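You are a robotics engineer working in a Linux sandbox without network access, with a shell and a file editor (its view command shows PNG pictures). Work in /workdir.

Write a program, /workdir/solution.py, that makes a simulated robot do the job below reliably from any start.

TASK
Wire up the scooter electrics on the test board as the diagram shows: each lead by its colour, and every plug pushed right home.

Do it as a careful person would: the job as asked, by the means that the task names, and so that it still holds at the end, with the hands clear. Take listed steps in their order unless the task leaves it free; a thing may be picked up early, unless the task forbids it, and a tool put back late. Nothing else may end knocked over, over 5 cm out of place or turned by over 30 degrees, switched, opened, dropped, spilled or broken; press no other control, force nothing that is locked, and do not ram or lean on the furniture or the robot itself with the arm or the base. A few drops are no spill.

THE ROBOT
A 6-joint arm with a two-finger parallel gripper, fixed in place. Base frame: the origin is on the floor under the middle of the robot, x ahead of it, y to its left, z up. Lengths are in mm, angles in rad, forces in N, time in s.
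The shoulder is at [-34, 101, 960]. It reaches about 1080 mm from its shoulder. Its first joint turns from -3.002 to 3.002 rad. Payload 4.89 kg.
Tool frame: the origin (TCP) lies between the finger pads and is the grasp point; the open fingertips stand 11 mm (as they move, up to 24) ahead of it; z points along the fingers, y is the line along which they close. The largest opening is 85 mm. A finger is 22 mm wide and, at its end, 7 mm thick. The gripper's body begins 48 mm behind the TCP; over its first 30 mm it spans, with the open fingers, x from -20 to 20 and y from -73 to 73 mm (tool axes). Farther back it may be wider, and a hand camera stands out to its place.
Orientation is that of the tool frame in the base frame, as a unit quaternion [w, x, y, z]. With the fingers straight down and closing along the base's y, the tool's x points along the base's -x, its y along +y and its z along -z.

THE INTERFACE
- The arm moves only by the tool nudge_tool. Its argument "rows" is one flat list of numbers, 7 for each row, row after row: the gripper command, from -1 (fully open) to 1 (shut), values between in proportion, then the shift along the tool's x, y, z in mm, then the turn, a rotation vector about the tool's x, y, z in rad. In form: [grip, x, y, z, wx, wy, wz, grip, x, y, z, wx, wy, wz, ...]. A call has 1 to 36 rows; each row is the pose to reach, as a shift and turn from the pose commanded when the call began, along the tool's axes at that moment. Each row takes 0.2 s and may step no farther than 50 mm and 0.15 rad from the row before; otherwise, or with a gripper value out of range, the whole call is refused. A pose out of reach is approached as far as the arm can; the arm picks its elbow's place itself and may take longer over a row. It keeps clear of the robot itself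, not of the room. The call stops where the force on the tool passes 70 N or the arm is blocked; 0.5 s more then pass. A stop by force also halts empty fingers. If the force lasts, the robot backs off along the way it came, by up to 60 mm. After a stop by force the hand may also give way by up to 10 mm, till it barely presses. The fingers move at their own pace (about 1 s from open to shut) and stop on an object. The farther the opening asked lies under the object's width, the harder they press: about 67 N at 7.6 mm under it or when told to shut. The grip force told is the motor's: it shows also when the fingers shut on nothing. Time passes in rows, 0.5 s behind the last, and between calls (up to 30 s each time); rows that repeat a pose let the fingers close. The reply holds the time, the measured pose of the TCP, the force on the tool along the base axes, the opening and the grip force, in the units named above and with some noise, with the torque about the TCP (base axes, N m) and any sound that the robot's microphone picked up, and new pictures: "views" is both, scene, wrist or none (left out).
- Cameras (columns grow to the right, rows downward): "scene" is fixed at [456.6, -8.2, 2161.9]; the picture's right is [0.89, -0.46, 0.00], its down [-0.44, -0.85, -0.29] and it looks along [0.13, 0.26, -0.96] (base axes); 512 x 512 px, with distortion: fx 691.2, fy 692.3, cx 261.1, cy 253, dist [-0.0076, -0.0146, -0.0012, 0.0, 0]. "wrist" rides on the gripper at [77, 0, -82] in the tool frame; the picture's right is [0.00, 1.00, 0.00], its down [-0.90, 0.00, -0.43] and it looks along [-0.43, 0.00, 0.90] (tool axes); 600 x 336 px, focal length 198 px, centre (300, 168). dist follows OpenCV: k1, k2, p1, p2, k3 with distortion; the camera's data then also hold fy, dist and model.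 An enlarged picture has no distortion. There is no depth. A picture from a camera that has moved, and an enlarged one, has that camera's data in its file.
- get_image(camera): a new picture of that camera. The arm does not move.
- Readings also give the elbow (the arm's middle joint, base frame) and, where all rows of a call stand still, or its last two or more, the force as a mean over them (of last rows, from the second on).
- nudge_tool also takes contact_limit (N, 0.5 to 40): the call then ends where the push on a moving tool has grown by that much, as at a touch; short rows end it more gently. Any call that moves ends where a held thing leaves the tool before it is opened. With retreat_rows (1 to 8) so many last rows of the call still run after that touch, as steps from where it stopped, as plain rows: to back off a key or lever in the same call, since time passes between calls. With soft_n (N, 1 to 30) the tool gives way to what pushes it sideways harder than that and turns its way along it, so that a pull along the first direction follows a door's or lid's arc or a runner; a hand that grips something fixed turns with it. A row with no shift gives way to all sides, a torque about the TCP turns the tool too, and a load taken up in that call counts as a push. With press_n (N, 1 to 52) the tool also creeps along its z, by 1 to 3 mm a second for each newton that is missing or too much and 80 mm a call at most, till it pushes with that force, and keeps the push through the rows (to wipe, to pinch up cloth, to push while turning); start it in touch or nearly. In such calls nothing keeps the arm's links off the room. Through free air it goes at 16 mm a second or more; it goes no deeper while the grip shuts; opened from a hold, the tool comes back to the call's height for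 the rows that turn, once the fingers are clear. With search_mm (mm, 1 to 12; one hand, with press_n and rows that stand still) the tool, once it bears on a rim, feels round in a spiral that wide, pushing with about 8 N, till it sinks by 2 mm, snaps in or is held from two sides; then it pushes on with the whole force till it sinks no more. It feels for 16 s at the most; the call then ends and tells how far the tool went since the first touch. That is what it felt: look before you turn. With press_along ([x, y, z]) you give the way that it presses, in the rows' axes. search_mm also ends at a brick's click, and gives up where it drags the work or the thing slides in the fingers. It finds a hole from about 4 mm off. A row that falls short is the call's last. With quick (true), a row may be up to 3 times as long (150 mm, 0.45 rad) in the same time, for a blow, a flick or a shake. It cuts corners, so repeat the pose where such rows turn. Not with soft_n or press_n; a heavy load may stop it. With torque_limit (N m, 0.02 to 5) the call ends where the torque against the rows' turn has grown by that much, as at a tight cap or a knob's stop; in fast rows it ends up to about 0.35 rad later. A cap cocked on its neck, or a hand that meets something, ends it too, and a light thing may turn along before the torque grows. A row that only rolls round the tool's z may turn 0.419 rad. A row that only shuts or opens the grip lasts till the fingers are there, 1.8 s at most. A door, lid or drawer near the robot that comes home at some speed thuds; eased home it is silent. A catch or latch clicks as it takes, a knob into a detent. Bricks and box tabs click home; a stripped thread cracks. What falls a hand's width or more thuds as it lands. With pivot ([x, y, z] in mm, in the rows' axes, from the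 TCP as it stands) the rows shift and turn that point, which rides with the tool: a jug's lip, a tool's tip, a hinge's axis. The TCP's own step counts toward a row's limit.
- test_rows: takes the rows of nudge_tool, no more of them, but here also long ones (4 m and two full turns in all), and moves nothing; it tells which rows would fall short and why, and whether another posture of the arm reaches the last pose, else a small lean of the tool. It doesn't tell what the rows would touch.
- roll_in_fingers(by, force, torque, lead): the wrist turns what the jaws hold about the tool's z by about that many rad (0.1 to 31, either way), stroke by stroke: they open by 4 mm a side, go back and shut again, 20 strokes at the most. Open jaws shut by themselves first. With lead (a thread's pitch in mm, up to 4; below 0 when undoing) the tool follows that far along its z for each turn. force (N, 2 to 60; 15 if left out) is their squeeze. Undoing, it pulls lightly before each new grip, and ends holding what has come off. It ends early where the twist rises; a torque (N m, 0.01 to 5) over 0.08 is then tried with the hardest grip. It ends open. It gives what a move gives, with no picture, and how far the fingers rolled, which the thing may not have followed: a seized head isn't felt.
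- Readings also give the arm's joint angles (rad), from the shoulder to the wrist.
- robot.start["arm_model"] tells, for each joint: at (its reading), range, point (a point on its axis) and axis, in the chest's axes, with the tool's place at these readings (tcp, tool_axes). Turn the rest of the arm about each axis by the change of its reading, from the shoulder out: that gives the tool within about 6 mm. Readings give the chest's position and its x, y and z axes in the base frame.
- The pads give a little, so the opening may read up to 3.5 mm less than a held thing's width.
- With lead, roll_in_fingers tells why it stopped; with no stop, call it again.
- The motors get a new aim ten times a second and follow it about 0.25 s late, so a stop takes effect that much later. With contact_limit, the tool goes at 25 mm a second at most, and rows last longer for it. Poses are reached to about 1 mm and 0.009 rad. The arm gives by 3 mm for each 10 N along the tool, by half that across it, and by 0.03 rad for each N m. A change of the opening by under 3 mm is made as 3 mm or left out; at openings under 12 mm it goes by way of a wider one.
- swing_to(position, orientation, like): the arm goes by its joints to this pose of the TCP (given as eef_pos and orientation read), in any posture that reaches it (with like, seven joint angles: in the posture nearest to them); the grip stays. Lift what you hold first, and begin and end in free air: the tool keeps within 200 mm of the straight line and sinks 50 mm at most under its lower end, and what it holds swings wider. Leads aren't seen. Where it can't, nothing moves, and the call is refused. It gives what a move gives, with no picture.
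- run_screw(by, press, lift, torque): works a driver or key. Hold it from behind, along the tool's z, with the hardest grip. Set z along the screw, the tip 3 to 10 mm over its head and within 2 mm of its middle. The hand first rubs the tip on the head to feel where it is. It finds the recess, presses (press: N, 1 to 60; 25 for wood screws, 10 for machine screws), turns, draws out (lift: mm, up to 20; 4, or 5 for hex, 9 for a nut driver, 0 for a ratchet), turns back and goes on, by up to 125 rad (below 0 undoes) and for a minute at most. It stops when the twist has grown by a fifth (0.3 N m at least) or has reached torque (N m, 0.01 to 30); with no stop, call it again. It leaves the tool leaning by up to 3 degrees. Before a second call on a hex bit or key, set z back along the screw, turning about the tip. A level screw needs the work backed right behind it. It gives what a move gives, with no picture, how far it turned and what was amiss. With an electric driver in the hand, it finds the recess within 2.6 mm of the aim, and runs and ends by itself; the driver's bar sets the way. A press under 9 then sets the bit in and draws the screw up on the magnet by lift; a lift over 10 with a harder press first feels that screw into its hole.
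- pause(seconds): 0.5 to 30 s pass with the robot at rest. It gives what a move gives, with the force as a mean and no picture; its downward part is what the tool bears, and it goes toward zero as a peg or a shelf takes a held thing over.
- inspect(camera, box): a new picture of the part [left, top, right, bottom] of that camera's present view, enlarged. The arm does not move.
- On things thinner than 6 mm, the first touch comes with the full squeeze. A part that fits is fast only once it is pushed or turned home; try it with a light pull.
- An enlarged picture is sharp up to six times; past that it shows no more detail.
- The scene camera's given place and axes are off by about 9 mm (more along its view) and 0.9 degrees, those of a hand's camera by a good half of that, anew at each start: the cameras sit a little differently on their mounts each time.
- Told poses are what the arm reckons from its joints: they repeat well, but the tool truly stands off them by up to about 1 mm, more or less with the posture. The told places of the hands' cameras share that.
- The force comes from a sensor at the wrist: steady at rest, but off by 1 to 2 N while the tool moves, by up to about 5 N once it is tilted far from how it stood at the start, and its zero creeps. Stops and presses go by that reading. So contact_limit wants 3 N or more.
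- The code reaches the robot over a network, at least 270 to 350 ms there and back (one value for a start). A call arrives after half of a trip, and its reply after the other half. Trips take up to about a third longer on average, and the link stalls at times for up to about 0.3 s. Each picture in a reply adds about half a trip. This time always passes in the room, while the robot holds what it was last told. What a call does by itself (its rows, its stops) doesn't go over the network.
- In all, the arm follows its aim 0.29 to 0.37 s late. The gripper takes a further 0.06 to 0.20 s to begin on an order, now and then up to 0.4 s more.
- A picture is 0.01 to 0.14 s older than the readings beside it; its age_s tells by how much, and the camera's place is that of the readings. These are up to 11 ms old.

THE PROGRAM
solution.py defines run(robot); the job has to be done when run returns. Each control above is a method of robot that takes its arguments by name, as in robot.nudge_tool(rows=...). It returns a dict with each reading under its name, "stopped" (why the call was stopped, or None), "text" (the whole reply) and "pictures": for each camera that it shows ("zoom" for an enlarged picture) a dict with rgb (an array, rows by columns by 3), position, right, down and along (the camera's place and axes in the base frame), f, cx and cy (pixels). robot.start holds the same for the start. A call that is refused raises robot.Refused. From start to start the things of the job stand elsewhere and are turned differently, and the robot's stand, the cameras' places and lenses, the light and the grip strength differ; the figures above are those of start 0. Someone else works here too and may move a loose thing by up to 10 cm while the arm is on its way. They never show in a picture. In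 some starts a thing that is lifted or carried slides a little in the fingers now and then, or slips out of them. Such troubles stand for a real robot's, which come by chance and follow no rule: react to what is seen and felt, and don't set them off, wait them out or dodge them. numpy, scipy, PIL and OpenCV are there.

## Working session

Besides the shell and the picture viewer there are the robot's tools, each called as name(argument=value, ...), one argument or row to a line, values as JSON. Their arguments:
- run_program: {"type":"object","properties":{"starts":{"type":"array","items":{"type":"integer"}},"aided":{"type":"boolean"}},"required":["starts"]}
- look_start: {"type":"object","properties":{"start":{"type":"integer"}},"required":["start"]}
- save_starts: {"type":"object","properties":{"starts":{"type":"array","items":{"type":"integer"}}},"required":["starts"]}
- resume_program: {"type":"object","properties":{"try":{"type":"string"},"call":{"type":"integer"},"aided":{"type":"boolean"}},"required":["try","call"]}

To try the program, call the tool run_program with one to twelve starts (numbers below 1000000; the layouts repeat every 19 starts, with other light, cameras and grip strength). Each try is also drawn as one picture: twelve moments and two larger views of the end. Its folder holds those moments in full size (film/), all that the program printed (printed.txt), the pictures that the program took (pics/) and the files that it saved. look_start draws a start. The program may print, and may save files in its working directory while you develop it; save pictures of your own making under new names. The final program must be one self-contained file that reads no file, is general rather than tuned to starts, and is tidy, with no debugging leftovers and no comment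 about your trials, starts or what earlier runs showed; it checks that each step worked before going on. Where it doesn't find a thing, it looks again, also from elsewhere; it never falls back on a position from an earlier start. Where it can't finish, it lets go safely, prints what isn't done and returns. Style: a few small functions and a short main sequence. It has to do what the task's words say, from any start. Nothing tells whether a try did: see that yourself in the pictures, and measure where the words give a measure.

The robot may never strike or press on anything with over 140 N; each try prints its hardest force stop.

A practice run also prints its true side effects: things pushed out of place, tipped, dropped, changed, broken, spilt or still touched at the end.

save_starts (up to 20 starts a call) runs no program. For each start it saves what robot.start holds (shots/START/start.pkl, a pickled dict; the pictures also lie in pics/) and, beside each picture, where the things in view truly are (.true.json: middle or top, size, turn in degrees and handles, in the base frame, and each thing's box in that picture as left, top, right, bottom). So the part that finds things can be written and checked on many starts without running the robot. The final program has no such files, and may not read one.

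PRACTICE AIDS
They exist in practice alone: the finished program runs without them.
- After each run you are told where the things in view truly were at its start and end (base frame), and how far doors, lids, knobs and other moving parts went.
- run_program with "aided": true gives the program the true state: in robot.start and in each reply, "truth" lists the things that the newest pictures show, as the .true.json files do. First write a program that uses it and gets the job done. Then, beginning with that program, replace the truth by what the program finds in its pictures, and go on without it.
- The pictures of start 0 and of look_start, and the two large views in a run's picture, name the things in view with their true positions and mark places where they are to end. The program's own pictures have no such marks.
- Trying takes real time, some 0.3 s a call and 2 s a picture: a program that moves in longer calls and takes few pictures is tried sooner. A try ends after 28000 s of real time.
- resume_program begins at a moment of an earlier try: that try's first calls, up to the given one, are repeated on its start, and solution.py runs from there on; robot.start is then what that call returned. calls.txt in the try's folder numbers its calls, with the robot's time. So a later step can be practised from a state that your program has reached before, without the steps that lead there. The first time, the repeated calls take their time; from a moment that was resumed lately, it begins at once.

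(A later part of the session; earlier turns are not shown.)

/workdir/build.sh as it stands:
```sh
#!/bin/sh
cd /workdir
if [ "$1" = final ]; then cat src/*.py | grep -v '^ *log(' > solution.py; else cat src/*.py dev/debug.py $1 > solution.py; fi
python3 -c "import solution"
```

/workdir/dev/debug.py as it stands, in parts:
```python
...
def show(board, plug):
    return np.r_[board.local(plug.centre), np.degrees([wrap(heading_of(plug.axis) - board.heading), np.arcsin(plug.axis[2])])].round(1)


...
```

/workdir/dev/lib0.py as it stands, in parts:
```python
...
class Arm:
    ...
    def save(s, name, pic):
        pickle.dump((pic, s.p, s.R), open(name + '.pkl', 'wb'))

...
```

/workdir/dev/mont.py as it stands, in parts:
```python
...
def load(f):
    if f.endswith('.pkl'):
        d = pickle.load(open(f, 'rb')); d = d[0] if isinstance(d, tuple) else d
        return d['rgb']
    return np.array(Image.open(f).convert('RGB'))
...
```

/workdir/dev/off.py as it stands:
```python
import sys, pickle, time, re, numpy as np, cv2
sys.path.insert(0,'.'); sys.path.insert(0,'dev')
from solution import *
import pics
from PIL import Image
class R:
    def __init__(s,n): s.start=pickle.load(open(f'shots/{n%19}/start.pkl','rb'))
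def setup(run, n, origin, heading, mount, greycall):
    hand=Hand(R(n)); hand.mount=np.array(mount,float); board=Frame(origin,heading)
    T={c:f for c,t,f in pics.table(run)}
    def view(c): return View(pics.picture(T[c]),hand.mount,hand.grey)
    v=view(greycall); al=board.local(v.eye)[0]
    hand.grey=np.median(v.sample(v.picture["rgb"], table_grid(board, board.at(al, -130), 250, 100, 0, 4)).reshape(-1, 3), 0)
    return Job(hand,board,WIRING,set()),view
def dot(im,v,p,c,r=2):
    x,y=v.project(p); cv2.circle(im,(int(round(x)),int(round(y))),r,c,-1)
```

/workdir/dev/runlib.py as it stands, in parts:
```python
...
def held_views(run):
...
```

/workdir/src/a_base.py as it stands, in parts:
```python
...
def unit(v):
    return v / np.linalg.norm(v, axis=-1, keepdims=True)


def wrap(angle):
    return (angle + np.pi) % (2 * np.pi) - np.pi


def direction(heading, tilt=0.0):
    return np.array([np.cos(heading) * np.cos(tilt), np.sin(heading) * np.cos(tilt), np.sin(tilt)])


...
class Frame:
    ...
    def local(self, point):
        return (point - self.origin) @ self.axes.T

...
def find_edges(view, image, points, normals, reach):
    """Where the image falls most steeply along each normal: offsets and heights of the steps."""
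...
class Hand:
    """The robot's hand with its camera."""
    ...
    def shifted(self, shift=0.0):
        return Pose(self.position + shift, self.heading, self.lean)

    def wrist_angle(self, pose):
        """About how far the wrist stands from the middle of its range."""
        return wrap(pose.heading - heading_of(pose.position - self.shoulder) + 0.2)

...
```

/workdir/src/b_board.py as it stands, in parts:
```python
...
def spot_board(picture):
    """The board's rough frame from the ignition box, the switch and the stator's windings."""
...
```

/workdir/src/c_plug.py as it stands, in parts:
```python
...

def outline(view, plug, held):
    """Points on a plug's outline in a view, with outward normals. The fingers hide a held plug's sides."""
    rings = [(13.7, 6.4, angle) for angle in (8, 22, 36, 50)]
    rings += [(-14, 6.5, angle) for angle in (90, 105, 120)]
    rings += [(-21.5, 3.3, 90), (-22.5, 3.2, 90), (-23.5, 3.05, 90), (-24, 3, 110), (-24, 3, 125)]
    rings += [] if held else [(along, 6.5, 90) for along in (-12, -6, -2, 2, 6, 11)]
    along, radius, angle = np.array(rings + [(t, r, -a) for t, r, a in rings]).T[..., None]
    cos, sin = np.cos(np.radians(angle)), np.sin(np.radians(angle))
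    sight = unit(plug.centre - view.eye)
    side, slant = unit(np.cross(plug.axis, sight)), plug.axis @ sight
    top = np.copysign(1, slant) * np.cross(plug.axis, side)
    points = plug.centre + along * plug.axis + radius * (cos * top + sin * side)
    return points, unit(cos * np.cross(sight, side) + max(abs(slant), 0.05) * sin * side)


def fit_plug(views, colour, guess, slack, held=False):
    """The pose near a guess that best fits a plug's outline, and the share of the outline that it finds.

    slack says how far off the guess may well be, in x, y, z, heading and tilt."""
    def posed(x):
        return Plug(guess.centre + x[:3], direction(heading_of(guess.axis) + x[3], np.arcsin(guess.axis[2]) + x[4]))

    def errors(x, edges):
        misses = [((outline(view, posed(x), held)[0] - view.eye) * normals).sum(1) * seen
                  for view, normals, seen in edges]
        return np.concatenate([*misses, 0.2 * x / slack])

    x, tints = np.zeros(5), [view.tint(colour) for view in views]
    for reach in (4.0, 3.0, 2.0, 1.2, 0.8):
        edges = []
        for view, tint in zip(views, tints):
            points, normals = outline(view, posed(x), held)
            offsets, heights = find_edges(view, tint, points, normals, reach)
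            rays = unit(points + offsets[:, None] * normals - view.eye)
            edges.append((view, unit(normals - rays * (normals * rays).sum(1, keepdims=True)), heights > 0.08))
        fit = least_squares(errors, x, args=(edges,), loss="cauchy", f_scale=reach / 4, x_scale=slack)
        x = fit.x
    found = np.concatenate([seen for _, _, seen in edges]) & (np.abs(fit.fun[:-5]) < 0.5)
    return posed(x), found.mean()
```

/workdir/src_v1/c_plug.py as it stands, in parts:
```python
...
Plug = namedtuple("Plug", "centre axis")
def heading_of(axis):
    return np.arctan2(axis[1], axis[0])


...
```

View /workdir/tmp/m.png

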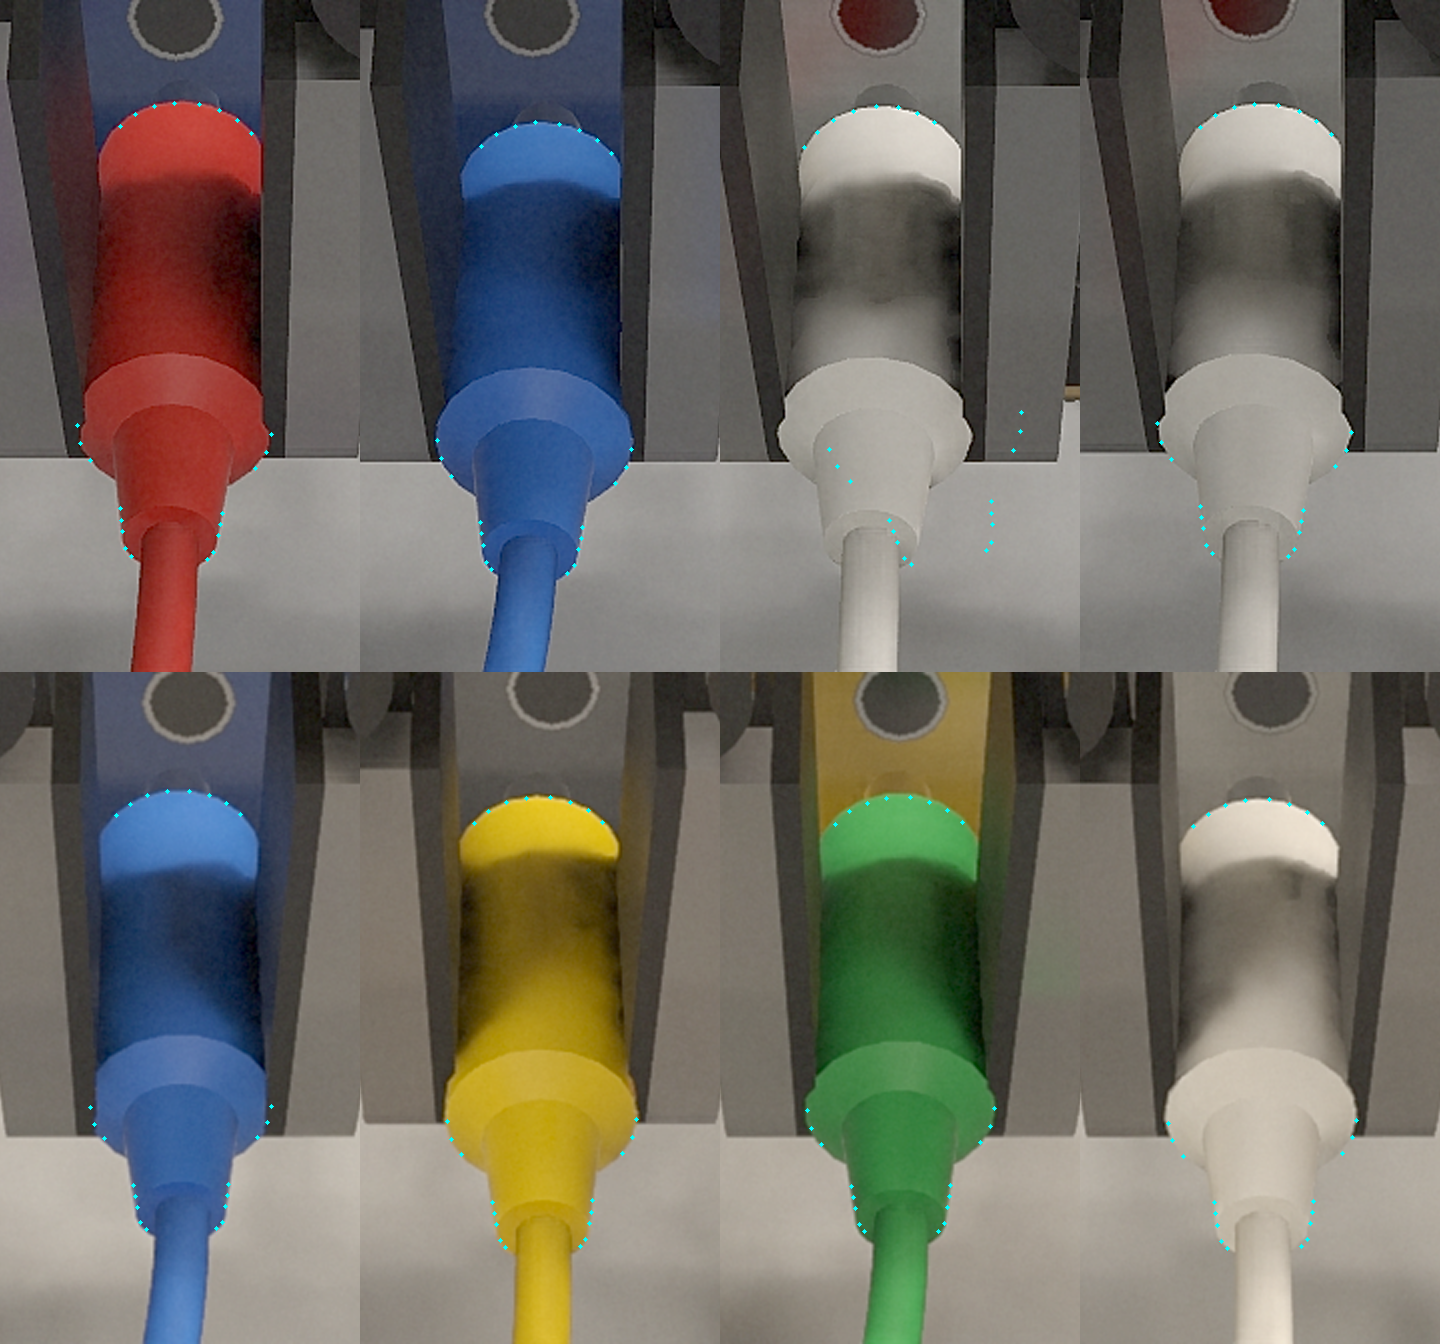

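```bash
cd /workdir && python3 - <<'E'
s=open('src/c_plug.py').read()
a=s.index('def outline(')
s=s[:a]+'''def outline(view, plug, held):
    """Points on a plug's edges in a view, with outward normals. The fingers hide a held plug's sides."""
    rings = [(13.7, 6.4, angle) for angle in (8, 22, 36, 50)]
    rings += [(-14, 6.45, angle) for angle in ((20, 35, 48, 60) if held else (90, 105, 120))]
    rings += [(-22, 3.2, 90), (-23.5, 3.0, 90), (-24, 2.95, 110), (-24, 2.95, 125)]
    rings += [] if held else [(along, 6.4, 90) for along in (-12, -6, -2, 2, 6, 11)]
    along, radius, angle = np.array(rings + [(t, r, -a) for t, r, a in rings]).T[..., None]
    cos, sin = np.cos(np.radians(angle)), np.sin(np.radians(angle))
    sight = unit(plug.centre - view.eye)
    side, slant = unit(np.cross(plug.axis, sight)), plug.axis @ sight
    top = np.copysign(1, slant) * np.cross(plug.axis, side)
    points = plug.centre + along * plug.axis + radius * (cos * top + sin * side)
    return points, unit(cos * np.cross(sight, side) + max(abs(slant), 0.05) * sin * side)


def fit_plug(views, colour, guess, slack, held=False):
    """The pose near a guess that best fits a plug's edges, and the share of the edges that it finds.

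    slack says how far off the guess may well be: across and along the line of sight, in heading and in tilt."""
    sight = unit(guess.centre - views[0].eye)
    side = unit(np.cross(sight, guess.axis))
    ways, slack = np.array([side, np.cross(sight, side), sight]), np.r_[slack[0], slack]

    def posed(x):
        return Plug(guess.centre + x[:3] @ ways,
                    direction(heading_of(guess.axis) + x[3], np.arcsin(guess.axis[2]) + x[4]))

    def misses(x, edges):
        return np.concatenate([np.where(seen, ((outline(view, posed(x), held)[0] - view.eye) * normals).sum(1), 9)
                               for view, normals, seen in edges])

    def errors(x, edges, scale):
        return np.r_[np.arctan(misses(x, edges) / scale), x / slack]

    x, tints = np.zeros(5), [view.tint(colour) for view in views]
    for reach in (4.0, 3.0, 2.0, 1.2, 0.8):
        edges = []
        for view, tint in zip(views, tints):
            points, normals = outline(view, posed(x), held)
            offsets, heights = find_edges(view, tint, points, normals, reach)
            rays = unit(points + offsets[:, None] * normals - view.eye)
            edges.append((view, unit(normals - rays * (normals * rays).sum(1, keepdims=True)), heights > 0.05))
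        x = least_squares(errors, x, args=(edges, reach / 2.5), x_scale=slack).x
    return posed(x), np.mean(np.abs(misses(x, edges)) < 0.5)
'''
open('src/c_plug.py','w').write(s)
E
./build.sh; cat > dev/t7.py <<'E'
from runlib import *
for run in sys.argv[1:]:
    for c,v,col,g,b in held_views(run):
        res=[]
        for dt,tilt in ((0,0),(0,-.25),(0,.25),(5,0),(-5,0)):
            seen,share=fit_plug([v],col,Plug(g.centre+dt*g.axis,direction(b.heading,tilt)),[3,.4,.015,.15],held=True)
            res.append(f"{(b.axes@(seen.centre-g.centre)).round(1)} {show(b,seen)[4]} {share:.2f}" if not res else f"{(b.axes@(seen.centre-g.centre))[1]:.1f} {show(b,seen)[4]} {share:.2f}")
        print(c,col,' | '.join(res))
E
python3 dev/t7.py runs/011_start1 runs/011_start6 runs/010_start1 2>&1 | head -40
```

```text
31 red [1.4 0.3 0.3] -0.8 1.00 | 0.3 -0.9 1.00 | 0.3 -0.8 1.00 | 3.4 0.5 1.00 | -2.6 -2.1 1.00
48 red [ 0.5  0.  -0. ] -2.1 1.00 | 0.0 -2.2 1.00 | 0.1 -2.1 1.00 | 3.1 -0.8 1.00 | -3.0 -3.3 1.00
65 blue [1.9 0.2 0.1] -0.3 1.00 | 0.2 -0.4 1.00 | 0.2 -0.3 1.00 | 3.3 0.9 1.00 | -2.8 -1.7 1.00
82 blue [ 1.5 -0.7 -0.9] -1.9 1.00 | -0.7 -1.9 1.00 | -0.7 -1.8 1.00 | 4.9 6.7 0.42 | -3.6 -3.2 1.00
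99 yellow [ 1.3 -0.9 -1.1] -0.2 1.00 | -0.9 -0.3 1.00 | -0.8 -0.2 1.00 | 2.3 1.1 1.00 | -3.8 -1.6 1.00
116 yellow [ 2.3 -0.2 -0.6] -1.0 1.00 | -0.3 -1.1 1.00 | -0.2 -0.9 1.00 | 2.8 0.4 1.00 | -3.2 -2.3 1.00
133 green [1.6 0.7 0.7] -0.7 0.96 | 0.7 -0.8 0.96 | 0.7 -0.7 0.96 | 3.7 0.6 0.96 | -2.2 -2.1 0.96
151 green [ 0.4 -1.  -1.2] -0.9 0.79 | -0.6 -5.4 0.83 | -1.0 -0.8 0.79 | 2.6 -4.9 0.75 | -3.9 -3.5 0.88
180 purple [ 1.7 -0.7 -1.1] -1.1 0.96 | -0.7 -1.1 0.96 | -0.7 -1.0 0.96 | 2.4 0.3 0.96 | -3.8 -2.3 0.96
197 purple [ 1.  -1.1 -1.4] -0.5 0.92 | -1.1 -0.5 0.92 | -1.1 -0.4 0.92 | 2.1 0.7 0.88 | -4.1 -2.0 0.92
228 white [ 1.4 -0.2 -0.4] -0.3 0.75 | -0.2 -0.3 0.75 | -0.2 -0.3 0.75 | 3.0 1.0 0.79 | -3.3 -1.4 0.71
244 white [ 1.4 -0.7 -1. ] -0.7 0.71 | -0.7 -0.7 0.71 | -0.7 -0.6 0.71 | 4.5 15.1 0.50 | -3.8 -1.8 0.71
260 white [ 1.5 -0.5 -0.7] -1.1 0.75 | 0.2 -7.8 0.71 | -0.5 -1.0 0.75 | 2.7 0.2 0.79 | -3.5 -2.3 0.71
276 white [ 1.5 -0.  -0.2] -1.2 0.83 | -0.1 -1.3 0.79 | -0.0 -1.2 0.83 | 3.1 0.0 0.83 | -3.1 -2.4 0.71
292 white [ 1.5 -0.2 -0.4] -1.3 0.83 | -0.2 -1.3 0.79 | -0.2 -1.3 0.79 | 3.0 -0.1 0.79 | -3.2 -2.5 0.71
45 red [-0.8  0.8  0.9] 2.9 0.92 | 1.0 -0.1 0.79 | 0.8 3.0 0.92 | 4.1 0.8 0.75 | -2.1 1.2 0.88
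77 red [-0.8  0.5  0.6] -0.3 0.96 | 0.5 -0.3 0.96 | 0.5 -0.2 0.96 | 3.6 0.9 0.92 | -2.4 -1.6 0.96
94 blue [-1.   0.1 -0. ] -1.3 1.00 | 0.1 -1.4 1.00 | 0.1 -1.3 1.00 | 3.1 0.1 1.00 | -2.9 -2.5 1.00
111 blue [-1.8  0.8  0.9] -0.1 0.96 | 0.8 -0.1 0.96 | 0.8 -0.1 0.96 | 3.9 1.3 0.96 | -2.1 -1.4 0.96
131 yellow [-2.  -0.1 -0.2] 0.5 0.92 | -0.2 0.4 0.92 | -0.1 0.5 0.92 | 3.0 1.8 0.92 | -3.1 -1.1 0.92
148 yellow [-0.6  0.2  0.3] -0.5 0.92 | 0.2 -0.6 0.92 | 0.2 -0.4 0.92 | 3.3 1.0 0.92 | -2.7 -1.9 0.92
164 green [-1.7  1.   1. ] -0.7 0.96 | 1.0 -0.8 0.96 | 1.0 -0.7 0.96 | 4.0 0.6 0.92 | -2.0 -1.9 0.92
182 green [-1.2  0.7  0.7] -1.2 0.96 | 0.7 -1.3 0.96 | 0.7 -1.2 0.96 | 3.7 0.3 0.96 | -2.3 -2.3 0.88
212 purple [-1.6  0.3  0.4] 0.4 0.92 | 0.8 -4.7 0.75 | 0.3 0.5 0.92 | 3.4 1.7 0.88 | -2.6 -1.2 0.92
229 purple [-1.5  0.5  0.5] -0.7 0.96 | 0.5 -0.7 0.96 | 0.5 -0.6 0.96 | 3.5 0.7 0.96 | -2.5 -1.9 0.96
259 white [-1.6  0.1  0.2] -0.4 0.96 | 0.1 -0.5 0.96 | 0.2 -0.3 0.96 | 3.3 0.8 0.96 | -2.8 -1.7 0.88
276 white [-1.6  0.4  0.5] -0.0 0.96 | 0.4 -0.1 0.96 | 0.5 0.0 0.96 | 3.5 1.3 0.96 | -2.5 -1.3 0.96
37 red [0. 0. 0.] 0.0 0.00 | 0.0 -14.3 0.00 | 0.0 14.3 0.00 | 5.0 0.0 0.00 | -5.0 0.0 0.00
57 red [0. 0. 0.] 0.0 0.00 | 0.0 -14.3 0.00 | 0.0 14.3 0.00 | 5.0 0.0 0.00 | -5.0 0.0 0.00
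79 red [0. 0. 0.] 0.0 0.00 | 0.0 -14.3 0.00 | 0.0 14.3 0.00 | 5.0 0.0 0.00 | -5.0 0.0 0.00
117 yellow [0. 0. 0.] 0.0 0.00 | 0.0 -14.3 0.00 | 0.0 14.3 0.00 | 5.0 0.0 0.00 | -5.0 0.0 0.00
137 yellow [0. 0. 0.] 0.0 0.00 | 0.0 -14.3 0.00 | 0.0 14.3 0.00 | 5.0 0.0 0.00 | -5.0 0.0 0.00
157 white [0. 0. 0.] 0.0 0.00 | 0.0 -14.3 0.00 | 0.0 14.3 0.00 | 5.0 0.0 0.00 | -5.0 0.0 0.00
193 white [0. 0. 0.] 0.0 0.00 | 0.0 -14.3 0.00 | 0.0 14.3 0.00 | 5.0 0.0 0.00 | -5.0 0.0 0.00
214 blue [0. 0. 0.] 0.0 0.00 | 0.0 -14.3 0.00 | 0.0 14.3 0.00 | 5.0 0.0 0.00 | -5.0 0.0 0.00
234 blue [0. 0. 0.] 0.0 0.00 | 0.0 -14.3 0.00 | 0.0 14.3 0.00 | 5.0 0.0 0.00 | -5.0 0.0 0.00
285 green [0. 0. 0.] 0.0 0.00 | 0.0 -14.3 0.00 | 0.0 14.3 0.00 | 5.0 0.0 0.00 | -5.0 0.0 0.00
305 green [0. 0. 0.] 0.0 0.00 | 0.0 -14.3 0.00 | 0.0 14.3 0.00 | 5.0 0.0 0.00 | -5.0 0.0 0.00
386 blue [0. 0. 0.] 0.0 0.00 | 0.0 -14.3 0.00 | 0.0 14.3 0.00 | 5.0 0.0 0.00 | -5.0 0.0 0.00
407 purple [0. 0. 0.] 0.0 0.00 | 0.0 -14.3 0.00 | 0.0 14.3 0.00 | 5.0 0.0 0.00 | -5.0 0.0 0.00
```

```bash
cd /workdir && cat > dev/t8.py <<'E'
from off import *
ims=[]
for s in range(0,39):
    r=R.__new__(R); r.start=pickle.load(open(f'shots/{s}/start.pkl','rb')); h=Hand(r); b=spot_board(r.start['pictures']['scene'])
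    print(s,b.local(h.position).round(), round(np.degrees(wrap(h.heading-b.heading))), round(h.lean,2), round(h.wrist_angle(h.shifted()),2), end=' ; ' if s%3<2 else '\n')
    if s<19: ims.append(cv2.resize(r.start['pictures']['scene']['rgb'][:300],None,fx=.7,fy=.7,interpolation=cv2.INTER_AREA))
ims.append(ims[0]*0)
Image.fromarray(np.vstack([np.hstack(ims[k:k+5]) for k in range(0,20,5)])).save('tmp/m.png')
E
python3 dev/t8.py; ls runs; ls runs/00[1-4]*/ runs/00[1-4]*/pics | head -70 | tr '\n' ' '
```

```text
0 [  63. -297.  284.] -43 -0.0 -0.84 ; 1 [ 365. -265.  258.] -44 -0.0 0.08 ; 2 [ 176. -291.  282.] -45 -0.0 -0.37
3 [ 377. -212.  336.] -45 -0.0 0.14 ; 4 [ 477. -304.  344.] -44 0.0 0.05 ; 5 [ 279. -213.  278.] -45 -0.0 -0.17
6 [ 568. -337.  309.] -46 -0.0 0.14 ; 7 [ 647. -372.  339.] -45 -0.0 0.29 ; 8 [  26. -347.  280.] -45 -0.0 -0.79
9 [ 591. -419.  356.] -45 -0.0 0.21 ; 10 [ 118. -146.  329.] -44 0.0 -0.83 ; 11 [ 148. -106.  284.] -44 -0.0 -0.61
12 [ 563. -381.  288.] -45 0.0 0.27 ; 13 [  72. -418.  314.] -43 0.0 -0.9 ; 14 [ 270. -266.  358.] -44 0.0 -0.33
15 [ 536. -398.  301.] -44 0.0 0.38 ; 16 [ 302. -263.  321.] -46 -0.0 -0.31 ; 17 [ 215. -221.  268.] -44 -0.0 -0.45
18 [ 363. -295.  364.] -45 0.0 -0.14 ; 19 [-127. -224.  291.] -43 0.0 -1.15 ; 20 [ 388. -172.  333.] -43 -0.0 0.03
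21 [ 357. -343.  326.] -44 -0.0 0.01 ; 22 [ 384. -371.  303.] -44 -0.0 0.39 ; 23 [ 179. -294.  288.] -45 -0.0 -0.45
24 [   6. -149.  257.] -44 -0.0 -0.71 ; 25 [ 574. -423.  266.] -44 0.0 0.26 ; 26 [ 604. -350.  272.] -45 -0.0 0.23
27 [ 457. -603.  268.] -44 -0.0 0.61 ; 28 [ 207. -282.  257.] -43 -0.0 -0.57 ; 29 [239. -50. 314.] -44 -0.0 -0.62
30 [ 438. -220.  300.] -45 -0.0 0.01 ; 31 [ 362. -207.  314.] -44 -0.0 -0.24 ; 32 [  29. -347.  309.] -44 0.0 -0.96
33 [ 679. -384.  291.] -45 -0.0 0.56 ; 34 [ 484. -275.  327.] -43 -0.0 0.14 ; 35 [ 209. -264.  262.] -44 0.0 -0.59
36 [ -25. -190.  364.] -45 0.0 -0.89 ; 37 [ 221. -355.  352.] -44 0.0 -0.41 ; 38 [ 140. -314.  328.] -45 -0.0 -0.76
002_start1
003_start0
004_start0
005_start0
006_start0
007_start0
009_start0
010_start1
011_start1
011_start6
runs/002_start1/: pics  runs/002_start1/pics: 000_scene.json 000_scene.png 000_wrist.json 000_wrist.png  runs/003_start0/: calls.txt film film.png pics printed.txt solution.py w0.pkl w1.pkl w2.pkl w3.pkl z0.pkl z1.pkl z2.pkl z3.pkl  runs/003_start0/pics: 000_scene.json 000_scene.png 000_wrist.json 000_wrist.png 001_zoom.json 001_zoom.png 003_wrist.json 003_wrist.png 004_zoom.json 004_zoom.png 008_wrist.json 008_wrist.png 010_zoom.json 010_zoom.png 011_zoom.json 011_zoom.png 015_wrist.json 015_wrist.png 016_zoom.json 016_zoom.png 020_wrist.json 020_wrist.png 021_zoom.json 021_zoom.png 023_scene.json 023_scene.png 023_wrist.json 023_wrist.png 024_zoom.json 024_zoom.png 025_zoom.json 025_zoom.png  runs/004_start0/: calls.txt film film.png pics printed.txt solution.py w0.pkl w1.pkl w10.pkl w11.pkl 
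```

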